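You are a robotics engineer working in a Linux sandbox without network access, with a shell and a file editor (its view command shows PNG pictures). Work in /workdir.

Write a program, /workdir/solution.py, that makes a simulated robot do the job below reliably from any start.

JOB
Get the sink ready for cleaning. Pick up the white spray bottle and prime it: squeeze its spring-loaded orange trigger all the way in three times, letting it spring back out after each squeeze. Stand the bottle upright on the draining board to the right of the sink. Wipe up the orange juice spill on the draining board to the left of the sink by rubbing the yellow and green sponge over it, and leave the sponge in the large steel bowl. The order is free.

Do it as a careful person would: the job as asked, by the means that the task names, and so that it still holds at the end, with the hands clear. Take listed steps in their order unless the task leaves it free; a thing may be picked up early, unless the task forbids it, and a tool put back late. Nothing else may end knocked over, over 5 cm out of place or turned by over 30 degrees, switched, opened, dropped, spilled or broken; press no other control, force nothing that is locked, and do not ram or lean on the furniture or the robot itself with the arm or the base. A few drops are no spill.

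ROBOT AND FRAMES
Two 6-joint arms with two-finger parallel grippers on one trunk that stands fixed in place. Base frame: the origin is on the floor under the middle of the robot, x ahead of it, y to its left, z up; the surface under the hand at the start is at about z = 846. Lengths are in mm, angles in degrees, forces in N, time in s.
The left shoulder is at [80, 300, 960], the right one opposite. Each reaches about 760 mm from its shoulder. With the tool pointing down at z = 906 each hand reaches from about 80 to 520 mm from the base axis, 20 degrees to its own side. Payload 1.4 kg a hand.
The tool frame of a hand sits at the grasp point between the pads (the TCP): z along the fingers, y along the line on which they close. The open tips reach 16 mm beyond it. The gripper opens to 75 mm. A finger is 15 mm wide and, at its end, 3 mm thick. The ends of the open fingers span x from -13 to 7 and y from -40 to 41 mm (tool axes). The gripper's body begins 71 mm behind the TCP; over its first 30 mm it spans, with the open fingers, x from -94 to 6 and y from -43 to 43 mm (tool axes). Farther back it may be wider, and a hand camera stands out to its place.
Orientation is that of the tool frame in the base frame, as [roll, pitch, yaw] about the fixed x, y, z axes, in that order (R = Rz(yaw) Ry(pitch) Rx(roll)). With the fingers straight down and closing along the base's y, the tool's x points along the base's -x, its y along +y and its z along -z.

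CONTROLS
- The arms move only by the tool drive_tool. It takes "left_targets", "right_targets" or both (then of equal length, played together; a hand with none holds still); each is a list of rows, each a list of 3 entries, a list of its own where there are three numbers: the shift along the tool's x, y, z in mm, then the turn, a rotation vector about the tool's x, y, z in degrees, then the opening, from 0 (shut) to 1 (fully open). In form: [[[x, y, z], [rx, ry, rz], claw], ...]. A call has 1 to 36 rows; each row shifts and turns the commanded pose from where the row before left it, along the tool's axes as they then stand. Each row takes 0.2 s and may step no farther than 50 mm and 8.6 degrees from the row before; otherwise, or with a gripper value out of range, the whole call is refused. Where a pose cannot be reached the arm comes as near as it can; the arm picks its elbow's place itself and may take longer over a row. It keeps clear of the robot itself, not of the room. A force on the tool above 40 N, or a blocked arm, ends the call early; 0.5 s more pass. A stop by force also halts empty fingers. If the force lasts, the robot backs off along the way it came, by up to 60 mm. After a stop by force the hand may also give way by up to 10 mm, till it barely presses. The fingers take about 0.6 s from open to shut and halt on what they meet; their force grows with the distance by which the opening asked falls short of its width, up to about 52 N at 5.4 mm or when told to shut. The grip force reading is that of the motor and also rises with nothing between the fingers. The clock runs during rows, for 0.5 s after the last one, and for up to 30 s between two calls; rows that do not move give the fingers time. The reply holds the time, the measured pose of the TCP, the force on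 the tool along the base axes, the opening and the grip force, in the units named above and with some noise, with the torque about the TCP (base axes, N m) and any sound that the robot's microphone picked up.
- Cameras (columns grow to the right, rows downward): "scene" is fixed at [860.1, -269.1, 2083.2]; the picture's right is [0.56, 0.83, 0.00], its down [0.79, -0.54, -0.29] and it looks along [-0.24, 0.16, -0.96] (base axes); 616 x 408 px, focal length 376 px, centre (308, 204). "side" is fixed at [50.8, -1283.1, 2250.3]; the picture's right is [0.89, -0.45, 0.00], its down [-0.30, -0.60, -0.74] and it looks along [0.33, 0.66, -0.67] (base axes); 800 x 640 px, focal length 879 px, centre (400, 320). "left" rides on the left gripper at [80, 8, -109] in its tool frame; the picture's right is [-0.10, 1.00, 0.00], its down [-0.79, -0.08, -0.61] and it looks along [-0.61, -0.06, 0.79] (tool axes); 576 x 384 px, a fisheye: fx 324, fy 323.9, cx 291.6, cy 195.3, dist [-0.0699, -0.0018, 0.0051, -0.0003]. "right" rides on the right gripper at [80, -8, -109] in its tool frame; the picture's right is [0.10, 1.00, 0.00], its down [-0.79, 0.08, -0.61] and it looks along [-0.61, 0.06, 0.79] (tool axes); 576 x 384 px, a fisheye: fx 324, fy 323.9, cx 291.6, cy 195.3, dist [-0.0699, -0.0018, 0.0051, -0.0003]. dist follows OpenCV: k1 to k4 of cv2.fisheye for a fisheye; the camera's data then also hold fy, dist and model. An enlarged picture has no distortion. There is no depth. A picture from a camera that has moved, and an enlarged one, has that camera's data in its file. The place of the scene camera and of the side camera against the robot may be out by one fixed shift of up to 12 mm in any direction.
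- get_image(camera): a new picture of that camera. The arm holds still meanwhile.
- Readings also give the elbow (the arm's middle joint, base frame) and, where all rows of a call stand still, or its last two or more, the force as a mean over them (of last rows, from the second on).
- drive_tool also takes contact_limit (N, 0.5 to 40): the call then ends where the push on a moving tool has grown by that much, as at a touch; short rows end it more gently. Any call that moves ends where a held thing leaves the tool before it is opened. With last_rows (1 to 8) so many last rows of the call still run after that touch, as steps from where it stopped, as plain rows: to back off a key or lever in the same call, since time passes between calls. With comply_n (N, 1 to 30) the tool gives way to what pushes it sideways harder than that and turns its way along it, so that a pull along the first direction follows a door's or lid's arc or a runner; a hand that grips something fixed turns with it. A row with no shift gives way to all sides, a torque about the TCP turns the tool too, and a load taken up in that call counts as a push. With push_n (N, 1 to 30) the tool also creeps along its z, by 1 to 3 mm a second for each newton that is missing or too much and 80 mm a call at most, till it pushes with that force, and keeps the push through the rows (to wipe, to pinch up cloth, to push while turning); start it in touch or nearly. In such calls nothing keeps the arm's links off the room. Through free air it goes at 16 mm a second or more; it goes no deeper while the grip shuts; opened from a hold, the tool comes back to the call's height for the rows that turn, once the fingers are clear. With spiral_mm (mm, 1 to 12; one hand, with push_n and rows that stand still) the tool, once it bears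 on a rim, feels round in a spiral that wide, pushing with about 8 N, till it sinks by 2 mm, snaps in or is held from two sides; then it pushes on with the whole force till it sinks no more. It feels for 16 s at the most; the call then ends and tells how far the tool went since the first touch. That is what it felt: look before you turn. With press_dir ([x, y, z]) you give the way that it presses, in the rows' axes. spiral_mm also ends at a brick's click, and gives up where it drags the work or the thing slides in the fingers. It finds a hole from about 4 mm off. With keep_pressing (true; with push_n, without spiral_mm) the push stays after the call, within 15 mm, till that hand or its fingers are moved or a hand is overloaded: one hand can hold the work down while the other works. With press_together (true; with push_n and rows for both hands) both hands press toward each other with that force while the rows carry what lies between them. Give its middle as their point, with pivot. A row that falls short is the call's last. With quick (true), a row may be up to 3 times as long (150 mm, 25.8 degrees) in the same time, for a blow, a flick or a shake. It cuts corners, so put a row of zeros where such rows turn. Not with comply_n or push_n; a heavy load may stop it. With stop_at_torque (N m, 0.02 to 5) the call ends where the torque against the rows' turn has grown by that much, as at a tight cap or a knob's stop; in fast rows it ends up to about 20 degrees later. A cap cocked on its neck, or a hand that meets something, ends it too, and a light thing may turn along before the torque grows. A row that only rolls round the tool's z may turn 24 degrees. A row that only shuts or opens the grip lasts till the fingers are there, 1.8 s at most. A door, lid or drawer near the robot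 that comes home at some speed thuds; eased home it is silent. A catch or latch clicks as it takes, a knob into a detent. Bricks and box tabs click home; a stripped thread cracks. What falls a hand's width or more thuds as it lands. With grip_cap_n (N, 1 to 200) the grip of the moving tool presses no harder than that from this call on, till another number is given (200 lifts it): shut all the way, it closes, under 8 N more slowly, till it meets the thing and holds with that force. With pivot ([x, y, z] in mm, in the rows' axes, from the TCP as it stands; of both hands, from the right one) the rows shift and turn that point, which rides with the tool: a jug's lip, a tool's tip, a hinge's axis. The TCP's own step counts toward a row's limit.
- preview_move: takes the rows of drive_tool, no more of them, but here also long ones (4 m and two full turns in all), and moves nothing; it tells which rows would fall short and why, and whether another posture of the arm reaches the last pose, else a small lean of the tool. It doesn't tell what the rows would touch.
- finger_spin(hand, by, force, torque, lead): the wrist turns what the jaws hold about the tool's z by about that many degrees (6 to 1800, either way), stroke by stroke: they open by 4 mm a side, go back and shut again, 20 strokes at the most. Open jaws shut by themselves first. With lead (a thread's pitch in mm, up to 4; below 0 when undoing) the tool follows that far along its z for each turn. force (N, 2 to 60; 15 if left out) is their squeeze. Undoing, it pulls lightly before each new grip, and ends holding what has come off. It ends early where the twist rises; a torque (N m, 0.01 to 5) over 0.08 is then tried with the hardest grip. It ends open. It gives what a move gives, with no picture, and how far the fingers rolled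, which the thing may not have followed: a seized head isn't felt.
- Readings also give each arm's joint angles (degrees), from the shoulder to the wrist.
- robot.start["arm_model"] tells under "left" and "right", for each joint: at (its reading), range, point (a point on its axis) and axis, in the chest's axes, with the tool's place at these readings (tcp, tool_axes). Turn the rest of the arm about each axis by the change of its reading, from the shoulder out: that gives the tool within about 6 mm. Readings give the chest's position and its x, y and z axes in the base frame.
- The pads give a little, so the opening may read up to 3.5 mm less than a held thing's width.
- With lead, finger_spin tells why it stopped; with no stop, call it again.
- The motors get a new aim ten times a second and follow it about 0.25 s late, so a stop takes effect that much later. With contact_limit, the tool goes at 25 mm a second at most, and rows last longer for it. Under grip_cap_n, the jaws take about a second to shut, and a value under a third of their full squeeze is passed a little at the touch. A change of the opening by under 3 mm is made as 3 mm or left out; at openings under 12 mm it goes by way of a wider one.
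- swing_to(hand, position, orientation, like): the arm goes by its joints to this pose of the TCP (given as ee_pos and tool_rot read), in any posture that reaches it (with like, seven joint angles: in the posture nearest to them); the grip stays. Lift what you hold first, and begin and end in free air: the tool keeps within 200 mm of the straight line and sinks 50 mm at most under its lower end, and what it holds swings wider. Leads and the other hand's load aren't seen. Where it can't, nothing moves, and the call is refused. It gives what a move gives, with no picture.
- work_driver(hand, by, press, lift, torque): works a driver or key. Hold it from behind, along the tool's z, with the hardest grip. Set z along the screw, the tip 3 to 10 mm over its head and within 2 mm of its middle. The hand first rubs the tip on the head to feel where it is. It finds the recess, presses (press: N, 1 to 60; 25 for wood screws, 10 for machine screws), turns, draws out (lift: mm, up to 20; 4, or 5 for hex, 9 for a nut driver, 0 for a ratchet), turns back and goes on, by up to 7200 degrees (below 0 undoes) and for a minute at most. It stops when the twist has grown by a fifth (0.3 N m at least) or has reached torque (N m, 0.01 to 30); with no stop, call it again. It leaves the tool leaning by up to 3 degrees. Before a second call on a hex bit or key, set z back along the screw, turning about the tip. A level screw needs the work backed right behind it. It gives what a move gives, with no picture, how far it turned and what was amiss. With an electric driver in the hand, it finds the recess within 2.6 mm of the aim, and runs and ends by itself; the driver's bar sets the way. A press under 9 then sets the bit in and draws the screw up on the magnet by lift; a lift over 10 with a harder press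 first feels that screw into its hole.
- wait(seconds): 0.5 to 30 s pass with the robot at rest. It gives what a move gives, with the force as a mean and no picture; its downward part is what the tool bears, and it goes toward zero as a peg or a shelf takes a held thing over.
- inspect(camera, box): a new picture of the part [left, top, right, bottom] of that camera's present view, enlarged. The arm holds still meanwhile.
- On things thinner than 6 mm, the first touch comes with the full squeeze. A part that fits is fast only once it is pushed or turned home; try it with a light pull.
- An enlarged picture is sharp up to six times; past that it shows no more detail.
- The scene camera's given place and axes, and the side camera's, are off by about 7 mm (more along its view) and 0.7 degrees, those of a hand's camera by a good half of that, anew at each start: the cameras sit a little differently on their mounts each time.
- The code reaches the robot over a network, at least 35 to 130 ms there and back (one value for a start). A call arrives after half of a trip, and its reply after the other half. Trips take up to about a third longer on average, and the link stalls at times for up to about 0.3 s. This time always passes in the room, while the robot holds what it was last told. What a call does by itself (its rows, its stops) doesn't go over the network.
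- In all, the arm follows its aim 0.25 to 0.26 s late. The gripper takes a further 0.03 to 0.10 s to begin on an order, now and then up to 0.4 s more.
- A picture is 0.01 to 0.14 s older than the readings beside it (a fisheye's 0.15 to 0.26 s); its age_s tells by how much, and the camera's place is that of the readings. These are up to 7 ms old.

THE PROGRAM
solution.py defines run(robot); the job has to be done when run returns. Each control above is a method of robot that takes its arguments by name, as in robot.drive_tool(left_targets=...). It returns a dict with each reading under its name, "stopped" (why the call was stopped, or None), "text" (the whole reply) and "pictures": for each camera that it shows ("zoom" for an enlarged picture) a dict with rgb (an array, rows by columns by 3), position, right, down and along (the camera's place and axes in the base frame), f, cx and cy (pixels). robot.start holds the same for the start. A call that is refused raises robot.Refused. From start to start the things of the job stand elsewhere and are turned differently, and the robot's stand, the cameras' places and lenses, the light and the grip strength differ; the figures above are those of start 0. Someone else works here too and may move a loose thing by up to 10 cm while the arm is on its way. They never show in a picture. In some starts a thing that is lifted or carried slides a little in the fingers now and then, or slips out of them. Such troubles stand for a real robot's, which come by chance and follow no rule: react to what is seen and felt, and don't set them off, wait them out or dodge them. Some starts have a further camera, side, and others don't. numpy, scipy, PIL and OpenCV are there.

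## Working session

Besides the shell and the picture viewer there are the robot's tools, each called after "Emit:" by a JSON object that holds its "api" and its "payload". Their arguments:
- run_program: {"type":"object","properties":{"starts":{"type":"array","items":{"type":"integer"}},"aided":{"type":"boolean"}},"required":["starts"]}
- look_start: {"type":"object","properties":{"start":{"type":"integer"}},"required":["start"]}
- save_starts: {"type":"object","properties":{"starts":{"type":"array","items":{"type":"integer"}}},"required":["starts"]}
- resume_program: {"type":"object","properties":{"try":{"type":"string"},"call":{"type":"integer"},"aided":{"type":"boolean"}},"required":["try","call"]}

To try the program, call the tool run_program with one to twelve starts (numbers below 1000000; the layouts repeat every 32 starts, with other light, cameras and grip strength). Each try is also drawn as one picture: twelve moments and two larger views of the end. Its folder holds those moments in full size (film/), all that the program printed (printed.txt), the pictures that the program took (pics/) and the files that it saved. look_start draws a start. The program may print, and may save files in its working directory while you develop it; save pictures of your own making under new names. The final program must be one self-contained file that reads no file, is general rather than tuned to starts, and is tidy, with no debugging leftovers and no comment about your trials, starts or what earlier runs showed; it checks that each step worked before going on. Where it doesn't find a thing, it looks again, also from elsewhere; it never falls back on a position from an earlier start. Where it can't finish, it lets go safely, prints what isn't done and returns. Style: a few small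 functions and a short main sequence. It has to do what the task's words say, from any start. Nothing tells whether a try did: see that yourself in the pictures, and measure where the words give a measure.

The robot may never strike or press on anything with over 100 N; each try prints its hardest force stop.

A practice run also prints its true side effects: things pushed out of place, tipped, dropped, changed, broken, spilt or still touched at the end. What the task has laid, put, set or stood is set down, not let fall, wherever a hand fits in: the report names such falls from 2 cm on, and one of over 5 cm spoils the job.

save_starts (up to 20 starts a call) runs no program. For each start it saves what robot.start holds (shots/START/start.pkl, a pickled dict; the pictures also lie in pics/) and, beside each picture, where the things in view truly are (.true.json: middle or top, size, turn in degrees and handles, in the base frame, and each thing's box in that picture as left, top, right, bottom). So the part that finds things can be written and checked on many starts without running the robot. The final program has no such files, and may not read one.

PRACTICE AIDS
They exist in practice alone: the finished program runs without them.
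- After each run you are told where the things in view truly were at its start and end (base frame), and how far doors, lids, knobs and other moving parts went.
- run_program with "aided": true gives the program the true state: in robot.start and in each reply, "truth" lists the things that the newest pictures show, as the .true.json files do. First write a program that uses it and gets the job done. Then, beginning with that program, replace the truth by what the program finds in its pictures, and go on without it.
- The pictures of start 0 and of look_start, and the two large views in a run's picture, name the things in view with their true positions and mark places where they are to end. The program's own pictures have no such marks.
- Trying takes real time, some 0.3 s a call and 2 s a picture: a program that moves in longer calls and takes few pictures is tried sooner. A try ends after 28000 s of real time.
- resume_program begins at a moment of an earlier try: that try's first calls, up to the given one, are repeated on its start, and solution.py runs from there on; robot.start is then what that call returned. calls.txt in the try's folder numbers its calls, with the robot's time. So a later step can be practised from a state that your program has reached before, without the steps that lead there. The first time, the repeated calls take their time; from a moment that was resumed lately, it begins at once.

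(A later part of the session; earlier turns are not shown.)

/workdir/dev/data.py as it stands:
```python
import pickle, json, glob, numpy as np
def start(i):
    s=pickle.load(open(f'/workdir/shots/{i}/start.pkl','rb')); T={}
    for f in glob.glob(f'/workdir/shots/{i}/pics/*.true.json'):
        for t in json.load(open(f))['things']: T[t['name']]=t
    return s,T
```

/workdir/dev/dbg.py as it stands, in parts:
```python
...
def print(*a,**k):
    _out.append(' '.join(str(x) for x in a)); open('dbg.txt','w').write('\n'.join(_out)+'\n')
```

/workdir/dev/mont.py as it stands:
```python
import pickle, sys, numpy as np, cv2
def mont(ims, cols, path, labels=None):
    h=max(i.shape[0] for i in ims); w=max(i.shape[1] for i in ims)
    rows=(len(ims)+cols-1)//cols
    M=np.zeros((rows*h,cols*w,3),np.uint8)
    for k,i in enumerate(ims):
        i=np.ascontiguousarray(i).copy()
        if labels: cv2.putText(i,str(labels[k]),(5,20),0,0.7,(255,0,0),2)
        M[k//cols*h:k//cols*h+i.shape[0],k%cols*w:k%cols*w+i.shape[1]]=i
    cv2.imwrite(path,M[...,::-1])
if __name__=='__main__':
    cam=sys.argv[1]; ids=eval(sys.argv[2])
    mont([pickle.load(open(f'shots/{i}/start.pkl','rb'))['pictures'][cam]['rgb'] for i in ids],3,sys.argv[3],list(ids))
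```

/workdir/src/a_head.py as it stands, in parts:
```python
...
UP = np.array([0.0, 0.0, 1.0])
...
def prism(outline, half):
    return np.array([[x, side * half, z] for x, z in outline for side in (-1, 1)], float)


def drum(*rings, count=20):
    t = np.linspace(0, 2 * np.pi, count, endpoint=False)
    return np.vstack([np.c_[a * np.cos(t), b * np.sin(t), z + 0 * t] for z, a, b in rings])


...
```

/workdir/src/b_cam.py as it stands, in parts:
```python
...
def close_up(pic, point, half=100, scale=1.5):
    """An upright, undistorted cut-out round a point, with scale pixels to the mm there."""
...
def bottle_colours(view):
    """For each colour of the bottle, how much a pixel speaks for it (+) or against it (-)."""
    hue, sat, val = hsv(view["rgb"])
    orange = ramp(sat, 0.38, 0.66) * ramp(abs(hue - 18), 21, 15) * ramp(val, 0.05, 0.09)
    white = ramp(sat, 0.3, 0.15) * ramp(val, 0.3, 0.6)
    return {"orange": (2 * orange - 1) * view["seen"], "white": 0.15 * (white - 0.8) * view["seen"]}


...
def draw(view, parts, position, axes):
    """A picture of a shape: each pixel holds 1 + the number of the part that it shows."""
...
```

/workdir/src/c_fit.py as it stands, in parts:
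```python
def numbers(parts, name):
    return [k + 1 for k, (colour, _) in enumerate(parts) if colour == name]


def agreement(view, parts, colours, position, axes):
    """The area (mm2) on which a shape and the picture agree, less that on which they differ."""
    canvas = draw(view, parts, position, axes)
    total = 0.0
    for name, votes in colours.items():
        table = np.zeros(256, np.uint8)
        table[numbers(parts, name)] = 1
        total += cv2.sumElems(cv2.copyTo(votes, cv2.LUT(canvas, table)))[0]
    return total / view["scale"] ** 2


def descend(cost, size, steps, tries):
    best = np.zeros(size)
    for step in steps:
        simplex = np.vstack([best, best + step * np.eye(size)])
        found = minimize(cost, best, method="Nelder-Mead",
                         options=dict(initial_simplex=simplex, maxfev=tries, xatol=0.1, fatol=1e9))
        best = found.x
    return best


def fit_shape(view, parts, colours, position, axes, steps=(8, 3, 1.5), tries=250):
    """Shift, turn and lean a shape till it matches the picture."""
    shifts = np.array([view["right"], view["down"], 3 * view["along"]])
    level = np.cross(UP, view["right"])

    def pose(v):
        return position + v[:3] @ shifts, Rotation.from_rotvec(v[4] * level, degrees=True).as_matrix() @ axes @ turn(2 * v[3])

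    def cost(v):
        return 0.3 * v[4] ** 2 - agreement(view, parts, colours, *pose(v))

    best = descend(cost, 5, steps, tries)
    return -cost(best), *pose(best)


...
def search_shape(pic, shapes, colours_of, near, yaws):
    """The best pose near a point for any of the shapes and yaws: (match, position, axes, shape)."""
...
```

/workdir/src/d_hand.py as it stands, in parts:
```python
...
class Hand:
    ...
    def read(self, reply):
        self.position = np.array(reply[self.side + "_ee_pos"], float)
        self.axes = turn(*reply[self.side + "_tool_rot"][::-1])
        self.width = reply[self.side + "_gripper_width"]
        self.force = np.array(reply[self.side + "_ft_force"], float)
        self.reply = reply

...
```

View /workdir/dev/m.png

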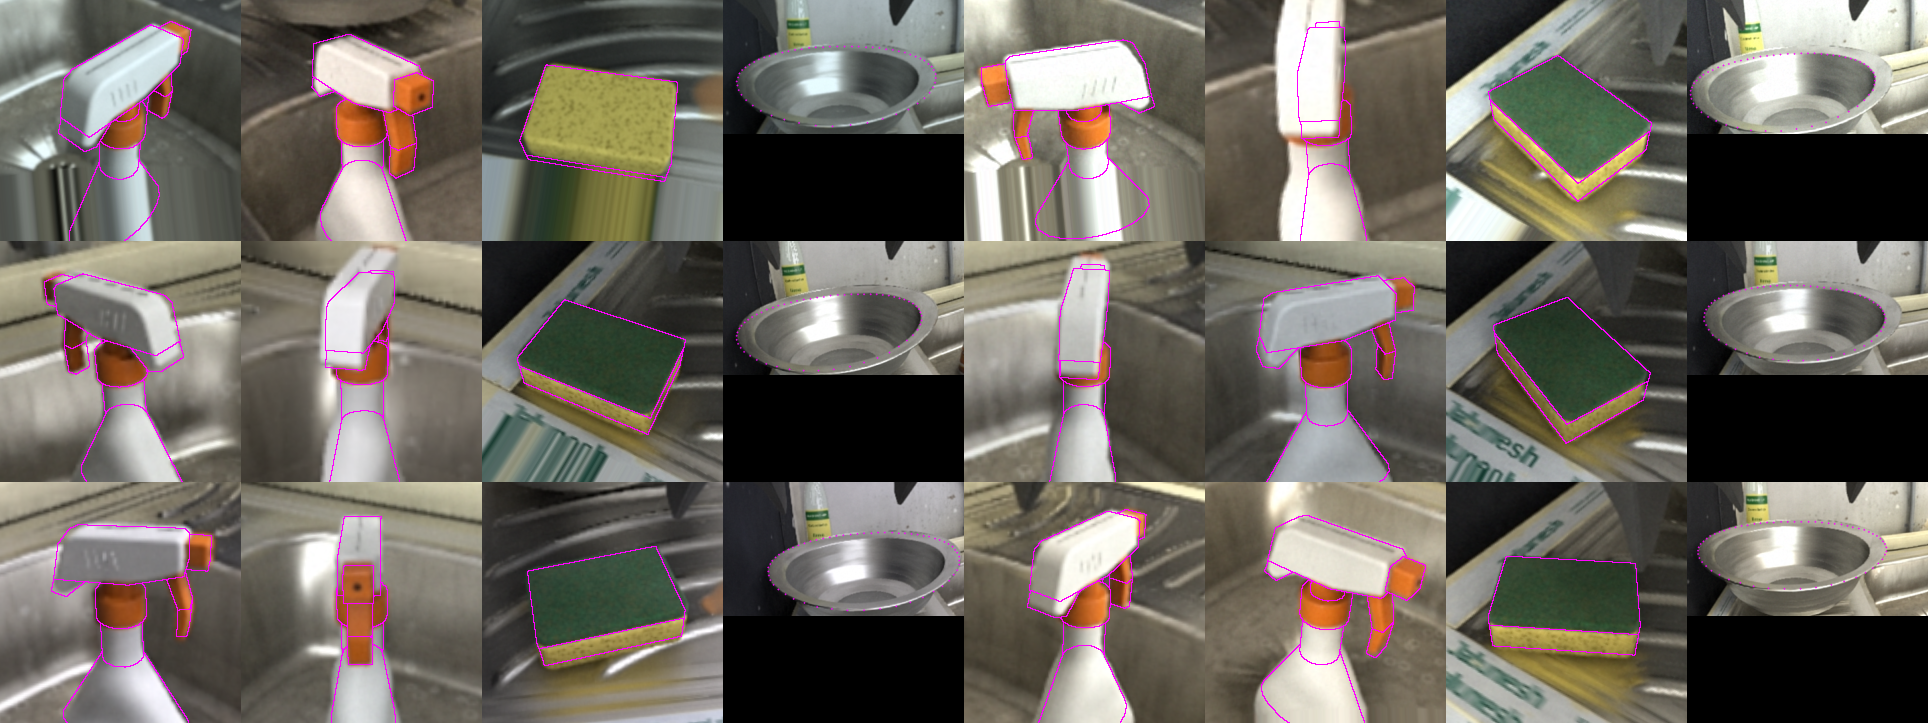

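```bash
cd /workdir; python3 - <<'E'
s=open('src/c_fit.py').read()
a=s.index('def agreement'); b=s.index('def descend')
s=s[:a]+'''def contours(view):
    """How much each pixel speaks for an outline running through it."""
    light = np.log(cv2.GaussianBlur(view["rgb"].astype(np.float32), (0, 0), 0.5 * view["scale"] + 0.3) + 10)
    slope = np.sqrt((np.square(np.gradient(light, axis=(0, 1))).sum(0)).max(2)) * view["scale"]
    strength = slope / (slope + 0.08)
    return (strength - cv2.GaussianBlur(strength, (0, 0), 3 * view["scale"])) * cv2.erode(view["seen"], np.ones((5, 5)))


def agreement(view, parts, colours, outlines, position, axes):
    """The area (mm2) on which a shape and the picture agree, less that on which they differ."""
    canvas = draw(view, parts, position, axes)
    rim = cv2.morphologyEx(np.minimum(canvas, 1), cv2.MORPH_GRADIENT, cv2.getStructuringElement(cv2.MORPH_CROSS, (3, 3)))
    total = 2.0 * view["scale"] * cv2.sumElems(cv2.copyTo(outlines, rim))[0]
    for name, votes in colours.items():
        table = np.zeros(256, np.uint8)
        table[numbers(parts, name)] = 1
        total += cv2.sumElems(cv2.copyTo(votes, cv2.LUT(canvas, table)))[0]
    return total / view["scale"] ** 2


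'''+s[b:]
s=s.replace('''    level = np.cross(UP, view["right"])
''','''    level, outlines = np.cross(UP, view["right"]), contours(view)
''').replace('agreement(view, parts, colours, *pose(v))','agreement(view, parts, colours, outlines, *pose(v))')
open('src/c_fit.py','w').write(s)
E
cat > dev/refine.py <<'E'
import pickle,sys,time,glob,os; sys.path.insert(0,'dev')
exec(''.join(open(f).read() for f in sorted(glob.glob('src/[a-e]_*.py'))))
from mont import mont
from data import start
np.set_printoptions(precision=1,suppress=True,linewidth=150)
def overlay(view,parts,P,A):
    c=draw(view,parts,P,A); im=view['rgb'].copy(); im[cv2.morphologyEx(c,cv2.MORPH_GRADIENT,np.ones((2,2)))>0]=[255,0,255]; return im
D=dict(ch=9.5,nr=14,nz=-38,sa=48,sb=26,ma=18,mb=16,mz=-48,st=11,hb=21,hw=12.3,b0=-41,b1=-36,b1z=46,b2=-30,b2z=49,f1=40,f1z=51,f2=43,f2z=48,f3z=30,k=8,t0=-44,t0z=11,t1=-34,t1z=8,t2=-20,tw=11,
 n0=33,n1=49,n2=57,nw=8,ra=31,rb=40,rc=46.5,rd=39.5,rz=4,re=45,rf=39,rt=-17,rw=7)
def model(d):
    g=type('o',(),d)
    return [("white", drum((-100,g.sa,g.sb),(g.mz,g.ma,g.mb))),("white", drum((g.mz,g.ma,g.mb),(g.nz,g.nr,g.nr))),("white", drum((g.nz,g.nr,g.nr),(-g.ch,g.nr,g.nr))),
    ("orange", drum((-g.ch, 16.4, 16.4), (g.ch, 16.4, 16.4))),("orange", drum((g.ch,g.st,g.st), (g.hb,g.st,g.st))),
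    ("white", prism([(g.b0,g.hb),(g.b1,g.b1z),(g.b2,g.b2z),(g.f1,g.f1z),(g.f2,g.f2z),(g.f2,g.f3z),(g.k,g.hb)],g.hw)),
    ("white", prism([(g.t0,g.t0z),(g.t1,g.t1z),(g.t2,g.hb),(g.b0,g.hb)],g.tw)),
    ("orange", prism([(g.f2,g.n0),(g.f2,g.n1),(g.n2,g.n1),(g.n2,g.n0)],g.nw)),
    ("orange", prism([(g.ra,g.f3z-3),(g.rb,g.f3z-1),(g.rc,g.rz),(g.rd,g.rz-1)],g.rw)),
    ("orange", prism([(g.rd,g.rz-1),(g.rc,g.rz),(g.re,g.rt),(g.rf,g.rt)],g.rw))]
V=[]
def add(pic,p,yaw):
    if 'seen' not in pic: pic['seen']=np.pad(np.ones((382,574),np.float32),1)
    s,P,A,_=search_shape(pic,[model(D)],bottle_colours,p,[yaw]); v=close_up(pic,P,75,4); V.append([v,bottle_colours(v),contours(v),P,A,p])
for t,r in pickle.load(open('runs/003_start0/log.pkl','rb'))[2:8]: add(list(r['pictures'].values())[0],np.array([551,31,922.]),-98)
for t,k in pickle.load(open('runs/005_start10/log.pkl','rb')):
    if t in('R90','R40','R0'): add(k['pic'],k['P'],41)
    if t in('L110',): add(k['pic'],k['P'],40)
for i,k in((1,'rb'),(2,'lb'),(6,'rb'),(8,'lb'),(8,'rb'),(9,'rb'),(9,'lb'),(2,'rb')):
    L=dict(pickle.load(open(f'runs/007_start{i}/log.pkl','rb'))); s,T=start(i); add(L[k]['pic'],np.array(T['spray bottle']['centre'])+[0,0,85],T['spray bottle']['yaw']+180)
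def total(d):
    m=model(d); return sum(agreement(v,m,c,o,P,A) for v,c,o,P,A,_ in V)
for it in range(6):
    m=model(D)
    for x in V:
        v,c,o,P,A,_=x; B=np.array([v['right'],v['down'],3*v['along']])
        pose=lambda w:(P+w[:3]@B,Rotation.from_rotvec(w[3:]*1.5,degrees=True).as_matrix()@A)
        w=descend(lambda w:-agreement(v,m,c,o,*pose(w))+1*(57*np.linalg.norm(pose(w)[1][:2,2]))**2,6,(1,),200); x[3],x[4]=pose(w)
    best=total(D)
    for k in D:
        for st in (1,-1,.4,-.4):
            for rep in range(4):
                d=dict(D); d[k]+=st; t=total(d)
                if t>best+1: best=t; D=d
                else: break
    print(it,best,flush=True)
print({k:round(v,1) for k,v in D.items()})
for v,c,o,P,A,p in V: print(round((P-p)@v['along']),round(np.linalg.norm(P-v['position'])),end=' | ')
mont([cv2.resize(overlay(v,model(D),P,A),(300,300),interpolation=cv2.INTER_AREA) for v,c,o,P,A,_ in V],6,'dev/m.png')
E
time python3 dev/refine.py && echo ok
```

```text
0 27810.588593820496
1 28403.642841012777
2 28674.34540007662
3 28773.214348719546
4 28814.34197715794
5 28835.813397878617
{'ch': 9.5, 'nr': 14, 'nz': -36, 'sa': 48, 'sb': 26.0, 'ma': 18.6, 'mb': 18.8, 'mz': -48.6, 'st': 11, 'hb': 21, 'hw': 12.3, 'b0': -38.0, 'b1': -32.6, 'b1z': 42.4, 'b2': -25, 'b2z': 49.4, 'f1': 43, 'f1z': 52.0, 'f2': 43, 'f2z': 48, 'f3z': 31.2, 'k': 9, 't0': -41.8, 't0z': 11, 't1': -34, 't1z': 8.6, 't2': -14.6, 'tw': 11.6, 'n0': 35.2, 'n1': 49, 'n2': 57.4, 'nw': 7.6, 'ra': 31.6, 'rb': 39, 'rc': 46.1, 'rd': 39.5, 'rz': 4.4, 're': 43.8, 'rf': 38.6, 'rt': -17.4, 'rw': 6.6}
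24 374 | 9 277 | 6 231 | 18 257 | 11 277 | 18 260 | -9 242 | -2 170 | 2 145 | -4 250 | 18 350 | 12 270 | 16 389 | 14 409 | 23 372 | 15 307 | 11 395 | 9 340 | ok
real	1m49.802s
user	1m55.947s
sys	0m20.885s
```

View /workdir/dev/m.png

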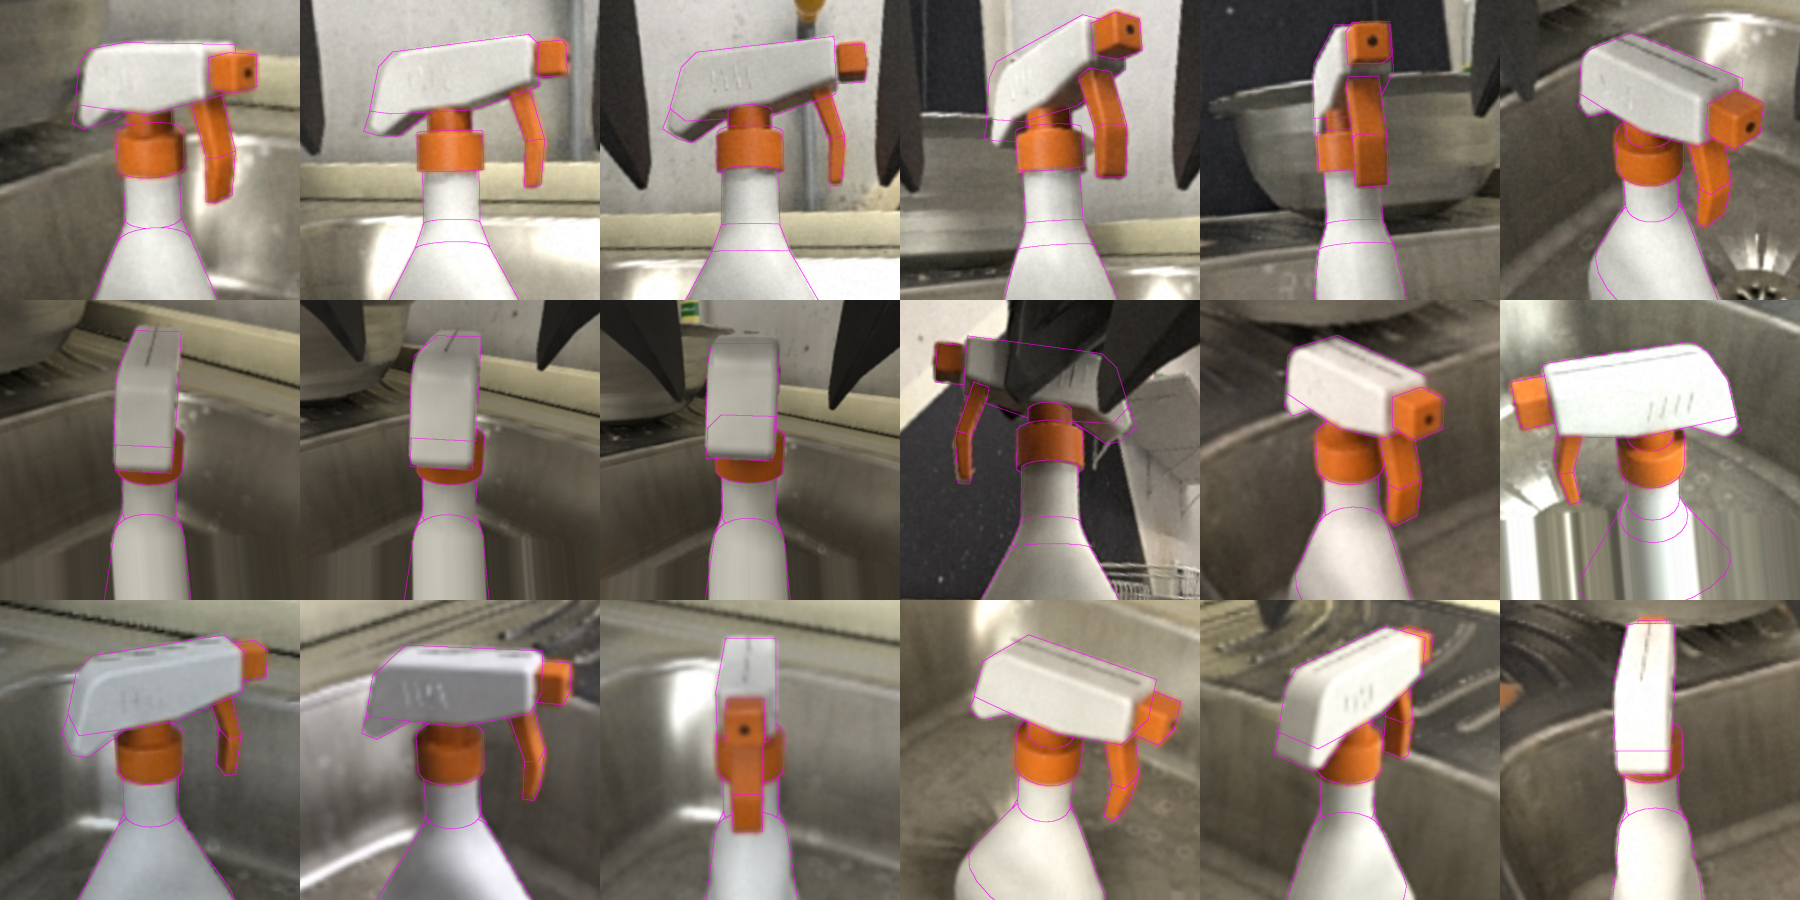

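```bash
cd /workdir; ls; ls src dev runs | head -100; cat src/a_head.py
```

```text
__pycache__
dev
pics
runs
shots
solution.py
src
start0
dev:
build.sh
cam.py
data.py
dbg.py
e1.py
e2.py
e3.py
e4.py
ik2.py
ims.py
kin.py
lib0.py
logm.py
m.png
m1.png
m2.png
mont.py
refine.py
summ.py
t.py

runs:
003_start0
004_start0
005_start10
007_start1
007_start2
007_start4
007_start6
007_start8
007_start9

src:
a_head.py
b_cam.py
c_fit.py
d_hand.py
e_find.py
"""Prime the spray bottle, stand it on the right draining board, wipe up the spill, sponge into the bowl.

Lengths are in mm and angles in degrees. The arms' readings are a few degrees off, so every
grasp is steered by what the hand's own camera sees of the thing.
"""
import itertools

import cv2
import numpy as np
from scipy import ndimage
from scipy.optimize import minimize
from scipy.spatial.transform import Rotation

UP = np.array([0.0, 0.0, 1.0])


class Trouble(Exception):
    """A step cannot be done."""


# ---------------------------------------------------------------- geometry

def turn(yaw, pitch=0.0, roll=0.0):
    return Rotation.from_euler("ZYX", [yaw, pitch, roll], degrees=True).as_matrix()


def aim(yaw, pitch, roll=0.0):
    """Tool axes with the fingers pointing toward yaw and down by pitch."""
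    return turn(yaw, pitch, roll) @ turn(0, 90)


def toward(yaw):
    return turn(yaw)[:, 0]


def bearing(v):
    return np.degrees(np.arctan2(v[1], v[0]))


def wrap(angle):
    return (angle + 180) % 360 - 180


def unit(v):
    return v / np.linalg.norm(v, axis=-1, keepdims=True)


def prism(outline, half):
    return np.array([[x, side * half, z] for x, z in outline for side in (-1, 1)], float)


def drum(*rings, count=20):
    t = np.linspace(0, 2 * np.pi, count, endpoint=False)
    return np.vstack([np.c_[a * np.cos(t), b * np.sin(t), z + 0 * t] for z, a, b in rings])


# ---------------------------------------------------------------- shapes of the things

# The bottle as convex parts: origin in the collar, x toward the nozzle.
BOTTLE = [
    ("white", drum((-100, 48, 24), (-42, 15, 14))),
    ("white", drum((-42, 14, 14), (-9.5, 14, 14))),
    ("orange", drum((-9.5, 16.5, 16.5), (9.5, 16.5, 16.5))),
    ("orange", drum((9.5, 11, 11), (21, 11, 11))),
    ("white", prism([(-41, 21), (-36, 46), (-30, 49), (40, 51), (43, 48), (43, 30), (8, 21)], 12)),
    ("white", prism([(-44, 11), (-34, 8), (-20, 21), (-41, 21)], 11)),
    ("orange", prism([(43, 33), (43, 49), (57, 49), (57, 33)], 8)),
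    ("orange", prism([(31, 27), (40, 29), (46.5, 4), (39.5, 3)], 7)),
    ("orange", prism([(39.5, 3), (46.5, 4), (45, -17), (39, -17)], 7)),
]

# The sponge lying flat, foam up or scouring pad up: origin in its middle, x along its length.
SPONGES = [[(colour, prism([(-45, low), (45, low), (45, high), (-45, high)], 30))
            for colour, low, high in (("yellow", -13 * up, 6 * up), ("green", 6 * up, 13 * up))] for up in (1, -1)]

# The bowl's wall as radius and height under its rim.
BOWL = np.array([(0, -141), (83, -141), (122, -116), (146, -86), (161, -52), (172, -10), (203, 0)], float)

# The face of a finger that grips, as x and z of the tool.
FINGER = np.array([(7, 12), (2, 16), (-5, 15), (-37, -28), (-94, -60), (7, -60)], float)
```

```bash
cd /workdir; cat src/b_cam.py src/c_fit.py
```

```text
# ---------------------------------------------------------------- pictures

def picture(robot, camera):
    pic = dict(robot.get_image(camera=camera)["pictures"][camera])
    pic["seen"] = np.pad(np.ones(np.subtract(pic["rgb"].shape[:2], 2), np.float32), 1)
    return pic


def project(pic, points):
    d = points - pic["position"]
    x, y, z = d @ pic["right"], d @ pic["down"], d @ pic["along"]
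    if pic.get("model") == "fisheye":
        r = np.hypot(x, y) + 1e-9
        t = np.arctan2(r, z)
        scale = t * np.polyval([*pic["dist"][::-1], 1], t * t) / r
    else:
        scale = 1 / np.maximum(z, 1.0)
    return np.stack([pic["cx"] + pic["f"] * x * scale, pic["cy"] + pic.get("fy", pic["f"]) * y * scale], -1)


def sample(pic, points, image=None):
    """What the picture shows at a grid of points in the room."""
    uv = project(pic, points).astype(np.float32)
    return cv2.remap(pic["rgb"] if image is None else image, uv[..., 0], uv[..., 1], cv2.INTER_LINEAR,
                     borderMode=cv2.BORDER_REPLICATE)


def close_up(pic, point, half=100, scale=1.5):
    """An upright, undistorted cut-out round a point, with scale pixels to the mm there."""
    along = unit(point - pic["position"])
    right = unit(np.cross(along, UP))
    down = np.cross(along, right)
    steps = np.arange(-half * scale, half * scale + 1) / scale
    grid = point + steps[None, :, None] * right + steps[:, None, None] * down
    return dict(rgb=sample(pic, grid), seen=sample(pic, grid, pic["seen"]), position=pic["position"],
                right=right, down=down, along=along, cx=half * scale, cy=half * scale,
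                f=scale * np.linalg.norm(point - pic["position"]), scale=scale)


def top_view(pic, middle, half, step):
    """The picture laid on the level plane through a point; its grid holds each pixel's place."""
    grid = middle + lattice((*half, 0), step).reshape(2 * half[0] // step + 1, -1, 3)
    return dict(rgb=sample(pic, grid), seen=sample(pic, grid, pic["seen"]), grid=grid)


def ramp(value, low, high):
    return np.clip((value - low) / (high - low), 0, 1)


def hsv(rgb):
    smooth = cv2.GaussianBlur(rgb.astype(np.float32), (0, 0), 0.7) + 2
    hue, sat, val = cv2.split(cv2.cvtColor(smooth / 257, cv2.COLOR_RGB2HSV))
    return wrap(hue), sat, val


def bottle_colours(view):
    """For each colour of the bottle, how much a pixel speaks for it (+) or against it (-)."""
    hue, sat, val = hsv(view["rgb"])
    orange = ramp(sat, 0.38, 0.66) * ramp(abs(hue - 18), 21, 15) * ramp(val, 0.05, 0.09)
    white = ramp(sat, 0.3, 0.15) * ramp(val, 0.3, 0.6)
    return {"orange": (2 * orange - 1) * view["seen"], "white": 0.15 * (white - 0.8) * view["seen"]}


def sponge_colours(view):
    hue, sat, val = hsv(view["rgb"])
    green = ramp(sat, 0.15, 0.3) * ramp(abs(hue - 125), 55, 40) * ramp(val, 0.08, 0.13)
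    yellow = ramp(sat, 0.28, 0.42) * ramp(abs(hue - 54), 18, 12) * ramp(val, 0.2, 0.35)
    return {"green": (2 * green - 1) * view["seen"], "yellow": 0.6 * (2 * yellow - 1) * view["seen"]}


def draw(view, parts, position, axes):
    """A picture of a shape: each pixel holds 1 + the number of the part that it shows."""
    eye = (view["position"] - position) @ axes
    canvas = np.zeros(view["rgb"].shape[:2], np.uint8)
    gaps = [np.linalg.norm(np.clip(eye, corners.min(0), corners.max(0)) - eye) for _, corners in parts]
    for k in np.argsort(gaps)[::-1]:
        outline = project(view, position + parts[k][1] @ axes.T)
        cv2.fillConvexPoly(canvas, cv2.convexHull(np.int32(outline * 16)), int(k) + 1, shift=4)
    return canvas


def numbers(parts, name):
    return [k + 1 for k, (colour, _) in enumerate(parts) if colour == name]


def contours(view):
    """How much each pixel speaks for an outline running through it."""
    light = np.log(cv2.GaussianBlur(view["rgb"].astype(np.float32), (0, 0), 0.5 * view["scale"] + 0.3) + 10)
    slope = np.sqrt((np.square(np.gradient(light, axis=(0, 1))).sum(0)).max(2)) * view["scale"]
    strength = slope / (slope + 0.08)
    return (strength - cv2.GaussianBlur(strength, (0, 0), 3 * view["scale"])) * cv2.erode(view["seen"], np.ones((5, 5)))


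def agreement(view, parts, colours, outlines, position, axes):
    """The area (mm2) on which a shape and the picture agree, less that on which they differ."""
    canvas = draw(view, parts, position, axes)
    rim = cv2.morphologyEx(np.minimum(canvas, 1), cv2.MORPH_GRADIENT, cv2.getStructuringElement(cv2.MORPH_CROSS, (3, 3)))
    total = 2.0 * view["scale"] * cv2.sumElems(cv2.copyTo(outlines, rim))[0]
    for name, votes in colours.items():
        table = np.zeros(256, np.uint8)
        table[numbers(parts, name)] = 1
        total += cv2.sumElems(cv2.copyTo(votes, cv2.LUT(canvas, table)))[0]
    return total / view["scale"] ** 2


def descend(cost, size, steps, tries):
    best = np.zeros(size)
    for step in steps:
        simplex = np.vstack([best, best + step * np.eye(size)])
        found = minimize(cost, best, method="Nelder-Mead",
                         options=dict(initial_simplex=simplex, maxfev=tries, xatol=0.1, fatol=1e9))
        best = found.x
    return best


def fit_shape(view, parts, colours, position, axes, steps=(8, 3, 1.5), tries=250):
    """Shift, turn and lean a shape till it matches the picture."""
    shifts = np.array([view["right"], view["down"], 3 * view["along"]])
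    level, outlines = np.cross(UP, view["right"]), contours(view)

    def pose(v):
        return position + v[:3] @ shifts, Rotation.from_rotvec(v[4] * level, degrees=True).as_matrix() @ axes @ turn(2 * v[3])

    def cost(v):
        return 0.3 * v[4] ** 2 - agreement(view, parts, colours, outlines, *pose(v))

    best = descend(cost, 5, steps, tries)
    return -cost(best), *pose(best)


def slide(view, parts, colours, position, axes):
    """The shape shifted across the picture to where it matches best, with that match."""
    canvas = draw(view, parts, position, axes)
    votes = sum(cv2.filter2D(colours[name], -1, np.float32(np.isin(canvas, numbers(parts, name))),
                             borderType=cv2.BORDER_CONSTANT) for name in colours)
    _, best, _, (column, row) = cv2.minMaxLoc(votes)
    shift = (column - view["cx"]) * view["right"] + (row - view["cy"]) * view["down"]
    return best / view["scale"] ** 2, position + shift / view["scale"]


def search_shape(pic, shapes, colours_of, near, yaws):
    """The best pose near a point for any of the shapes and yaws: (match, position, axes, shape)."""
    view = close_up(pic, near, 120, 0.8)
    colours = colours_of(view)
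    rough = [(*slide(view, parts, colours, near + depth * view["along"], turn(yaw)), turn(yaw), parts)
             for parts in shapes for yaw in yaws for depth in (-25, 25)]
    rough.sort(key=lambda found: -found[0])
    fine = [(*fit_shape(view, parts, colours, position, axes, (6,), 150), parts) for _, position, axes, parts in rough[:6]]
    _, position, axes, parts = max(fine, key=lambda found: found[0])
    view = close_up(pic, position, 80, 2.5)
    return *fit_shape(view, parts, colours_of(view), position, axes, (3, 1.5)), parts


def edge(start, end, across, count):
    """Pairs of points along a line, one on its brighter side and one on its darker side."""
    line = np.linspace(start, end, count)
    return np.stack([line + across, line - across], 1)


def lattice(half, step):
    return np.array(list(itertools.product(*[np.arange(-h, h + s / 2, s) for h, s in np.broadcast(half, step)])))


def match_edges(pic, pairs, shifts, signed=True):
    """The shift at which pairs of points best straddle edges in the picture, and how well (0 to 1).

    A shift is x, y, z and, if there are five numbers, a slope along x and along y.
    """
    light = np.log(cv2.GaussianBlur(pic["rgb"].mean(2).astype(np.float32), (0, 0), 0.7) + 10)
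    light[pic["seen"] < 0.5] = np.nan
    scores = []
    for some in np.array_split(shifts, len(shifts) // 2000 + 1):
        moved = pairs + some[:, None, None, :3]
        if some.shape[1] == 5:
            moved[..., 2] += (some[:, 3:] @ pairs[:, 0, :2].T)[..., None]
        step = np.nan_to_num(sample(pic, moved[:, :, 0], light) - sample(pic, moved[:, :, 1], light))
        scores.extend(np.tanh(3 * (step if signed else abs(step))).mean(1))
    return shifts[np.argmax(scores)], max(scores)
```

```bash
cd /workdir; cat src/d_hand.py src/e_find.py; cat dev/dbg.py dev/build.sh dev/ims.py
```

```text
# ---------------------------------------------------------------- the arms

def slack(side, position, axes):
    """How far a pose is from the arm's limits (mm of reach or degrees); below 0 it is out of reach."""
    wrist = position - axes @ [43.6, 0, 166.5] - [60, 300 if side == "left" else -300, 960]
    x, y, z = (turn(bearing(wrist)).T @ axes).T
    link = np.arctan2(-z[2], z[0])
    across = -np.array([np.sin(link), 0, np.cos(link)])
    out, up = np.hypot(*wrist[:2]) - 20 - 74 * np.cos(link), wrist[2] + 74 * np.sin(link)
    upper, fore, span = 264.0, 252.3, np.hypot(out, up)
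    shoulder = np.arctan2(up, out) + np.arccos(np.clip((upper**2 + span**2 - fore**2) / (2 * upper * span), -1, 1))
    elbow = np.pi - np.arccos(np.clip((upper**2 + fore**2 - span**2) / (2 * upper * fore), -1, 1))
    pitch, yaw, roll, elbow = np.degrees([link + shoulder - elbow, np.arcsin(z[1]), np.arctan2(across @ y, across @ x), elbow])
    return min(upper + fore - span, 88 - abs(pitch - 13.8), 75 - abs(yaw), 118 - abs(roll), 150 - elbow)


class Hand:
    def __init__(self, robot, side):
        self.robot, self.side, self.claw = robot, side, 1.0
        self.lens_error = np.zeros(3)
        self.read(robot.start)

    def read(self, reply):
        self.position = np.array(reply[self.side + "_ee_pos"], float)
        self.axes = turn(*reply[self.side + "_tool_rot"][::-1])
        self.width = reply[self.side + "_gripper_width"]
        self.force = np.array(reply[self.side + "_ft_force"], float)
        self.reply = reply

    def drive(self, rows, **options):
        """Play rows; tells why they were cut short, if they were."""
        for first in range(0, len(rows), 36):
            self.read(self.robot.drive_tool(**{self.side + "_targets": rows[first:first + 36]}, **options))
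            if self.reply["stopped"]:
                return self.reply["stopped"]
        return None

    def go(self, *poses, step=35.0, **options):
        """Straight lines through poses, each a position and tool axes."""
        position, axes, rows = self.position, self.axes, []
        for goal, goal_axes in poses:
            swing = Rotation.from_matrix(axes.T @ goal_axes).as_rotvec(degrees=True)
            count = int(max(np.linalg.norm(goal - position) / step, np.linalg.norm(swing) / (step / 5))) + 1
            for _ in range(count):
                rows.append([((goal - position) @ axes / count).tolist(), (swing / count).tolist(), self.claw])
                axes = axes @ Rotation.from_rotvec(swing / count, degrees=True).as_matrix()
            position = goal
        return self.drive(rows + [self.still()], **options)

    def still(self):
        return [[0, 0, 0], [0, 0, 0], self.claw]

    def shift(self, by, **options):
        return self.go((self.position + by, self.axes), **options)

    def settle(self, position, axes, within=2.0, step=20.0):
        """Go to a pose and work off what the joints' friction leaves."""
        for _ in range(4):
            self.go((position, axes), step=step)
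            if np.linalg.norm(self.position - position) < within:
                break

    def grip(self, claw, force=200):
        self.claw = claw
        self.drive([self.still()] * 2, grip_cap_n=force)
        return self.width

    def look(self):
        """A picture from the hand's camera, with the hand itself marked as hiding the view."""
        pic = picture(self.robot, self.side)
        pic["position"] = pic["position"] + self.axes @ self.lens_error
        hull = [prism([(9, -58), (9, -90), (-94, -90), (-94, -58)], 60)]
        for side in (-1, 1):
            inner = np.insert(FINGER, 1, side * (self.width / 2 - 1), axis=1)
            hull.append(np.vstack([inner, inner + np.outer(10 - 0.33 * FINGER[:, 1], [0, side, 0])]))
        for part in hull:
            dense = np.linspace(part[:, None], part[None], 6).reshape(-1, 3)
            cv2.fillConvexPoly(pic["seen"], cv2.convexHull(np.int32(project(pic, self.position + dense @ self.axes.T))), 0)
        return pic

    def calibrate(self):
        """Find from the open fingertips how the camera sits on its mount."""
        pic = picture(self.robot, self.side)
        pairs = np.vstack([line for s in (-1, 1) for line in (
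            edge([-5, 37.5 * s, 14], [-30, 37.5 * s, -21], [0, -s, 0], 15),
            edge([7, 40.5 * s, 8], [7, 50.5 * s, -21], [0, s, 0], 15),
            edge([0, 38 * s, 16], [2, 40 * s, 14], [1, 0, 1.5], 5))])
        shifts = lattice((8, 8), 0.4) @ np.array([[0, 1, 0], [0.83, 0, 0.56]]) @ self.axes.T
        shift, score = match_edges([pic], self.position + pairs @ self.axes.T, shifts)
        if score > 0.35:
            self.lens_error = -shift @ self.axes


# ---------------------------------------------------------------- finding things

def sink_edges(width):
    """Edges of the sink's bright frame: origin on the top, over the middle of the basin."""
    return np.vstack([
        edge([-257, -520, 8], [-257, 540, 8], [-width, 0, 0], 40), edge([-305, -520, 8], [-305, 580, 8], [width, 0, 0], 40),
        edge([-250, 555, 8], [-80, 555, 8], [0, width, 0], 15), edge([-290, 600, 8], [-80, 600, 8], [0, -width, 0], 15),
        edge([-250, -530, 12], [290, -530, 12], [0, -width, 0], 30), edge([-280, -571, 12], [290, -571, 12], [0, width, 0], 30),
        edge([303, -520, 20], [303, 200, 20], [width, 0, 0], 30)])


def find_sink(pic):
    rough, _ = match_edges(pic, sink_edges(12), [630, 20, 848] + lattice((120, 180, 36), 12))
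    return match_edges(pic, sink_edges(6), rough + lattice((20, 20, 20), 4))


def peaks(top, votes, blur, count):
    """The places where the votes in a top view lie thickest."""
    heap = ndimage.gaussian_filter(np.maximum(votes, 0), blur, mode="constant")
    summit = (heap == ndimage.maximum_filter(heap, 4 * blur)) & (heap > 0.02)
    return top["grid"][summit][np.argsort(-heap[summit])[:count]]


def find_bottle(pic, middle, half=(250, 260)):
    """The upright bottle in a level patch at the height of its collar: (match, position, axes), or None."""
    top = top_view(pic, middle, half, 2)
    found = [search_shape(pic, [BOTTLE], bottle_colours, near, range(0, 360, 15))[:3]
             for near in peaks(top, bottle_colours(top)["orange"], 8, 3)]
    return found


def find_sponge(pic, middle, half=(150, 200)):
    top = top_view(pic, middle, half, 2)
    return [search_shape(pic, SPONGES, sponge_colours, near - 13 * UP, range(0, 180, 15))
            for near in peaks(top, np.maximum(*sponge_colours(top).values()), 12, 1)]


def find_bowl(pic, near):
    """The middle of the bowl's rim, and how well the rim's two circles match."""
    def circles(middle, width):
        pairs = []
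        for radius, height in ((BOWL[-1][0], 0), (172, -9)):
            ring = drum((height, radius, radius), count=60)
            across = unit(np.cross(np.cross(UP, ring), middle + ring - pic["position"]))
            pairs.append(np.stack([ring + width * across, ring - width * across], 1))
        return np.vstack([pairs[0], pairs[1][::2]])

    best = np.r_[near, 0, 0]
    for width, half, step in ((5, (96, 96, 32, 0.08, 0.08), (12, 12, 8, 0.04, 0.04)), (2, (12, 12, 9, 0.03, 0.03), (4, 4, 3, 0.015, 0.015))):
        best, score = match_edges(pic, circles(best[:3], width), best + lattice(half, step), signed=False)
    return best, score

# ---- development logging
import pickle
np.set_printoptions(precision=1,suppress=True,linewidth=170)
LOG=[]
def note(tag,**k):
    LOG.append((tag,k)); pickle.dump(LOG,open('log.pkl','wb'))
_drive=Hand.drive
def _d(self,rows,**o):
    s=_drive(self,rows,**o); r=self.reply
    print(f"  {self.side[0]} t{r['time']:.1f} n{len(rows)} p{self.position} e{Rotation.from_matrix(self.axes@turn(0,-90)).as_euler('ZYX',degrees=True)} w{self.width} g{r[self.side+'_gripper_force']} f{self.force}",o or '',s or '',[k+str(r[k]) for k in r if 'sound' in k or 'hear' in k] or '')
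    return s
Hand.drive=_d
def truth(r): return {t['name']:t for t in r['truth']}
def overlay(view,parts,P,A):
    c=draw(view,parts,P,A); im=view['rgb'].copy(); im[cv2.morphologyEx(c,cv2.MORPH_GRADIENT,np.ones((2,2)))>0]=[0,0,255]; return im
import builtins
_out=[]
def print(*a,**k):
    _out.append(' '.join(str(x) for x in a)); open('dbg.txt','w').write('\n'.join(_out)+'\n')
cd /workdir; cat src/[a-y]_*.py dev/dbg.py $1 > solution.py; python3 -m py_compile solution.py
import sys,pickle,glob,cv2; sys.path.insert(0,'/workdir/dev')
from mont import mont
d=sorted(glob.glob('/workdir/runs/*'))[-1] if sys.argv[1]=='last' else sorted(glob.glob('/workdir/runs/'+sys.argv[1]))[-1]
L=[(t,k) for t,k in pickle.load(open(d+'/log.pkl','rb')) if 'im' in k]
if len(sys.argv)>2 and sys.argv[2]: L=[L[i] for i in eval(sys.argv[2],{'n':len(L)})]
S=int(sys.argv[3]) if len(sys.argv)>3 else 300
ims=[cv2.resize(k['im'],None,fx=S/max(k['im'].shape),fy=S/max(k['im'].shape),interpolation=cv2.INTER_AREA) for t,k in L]
mont(ims,min(len(ims),1500//S),'/workdir/dev/m.png',[t for t,k in L]); print(d,len(L))
```

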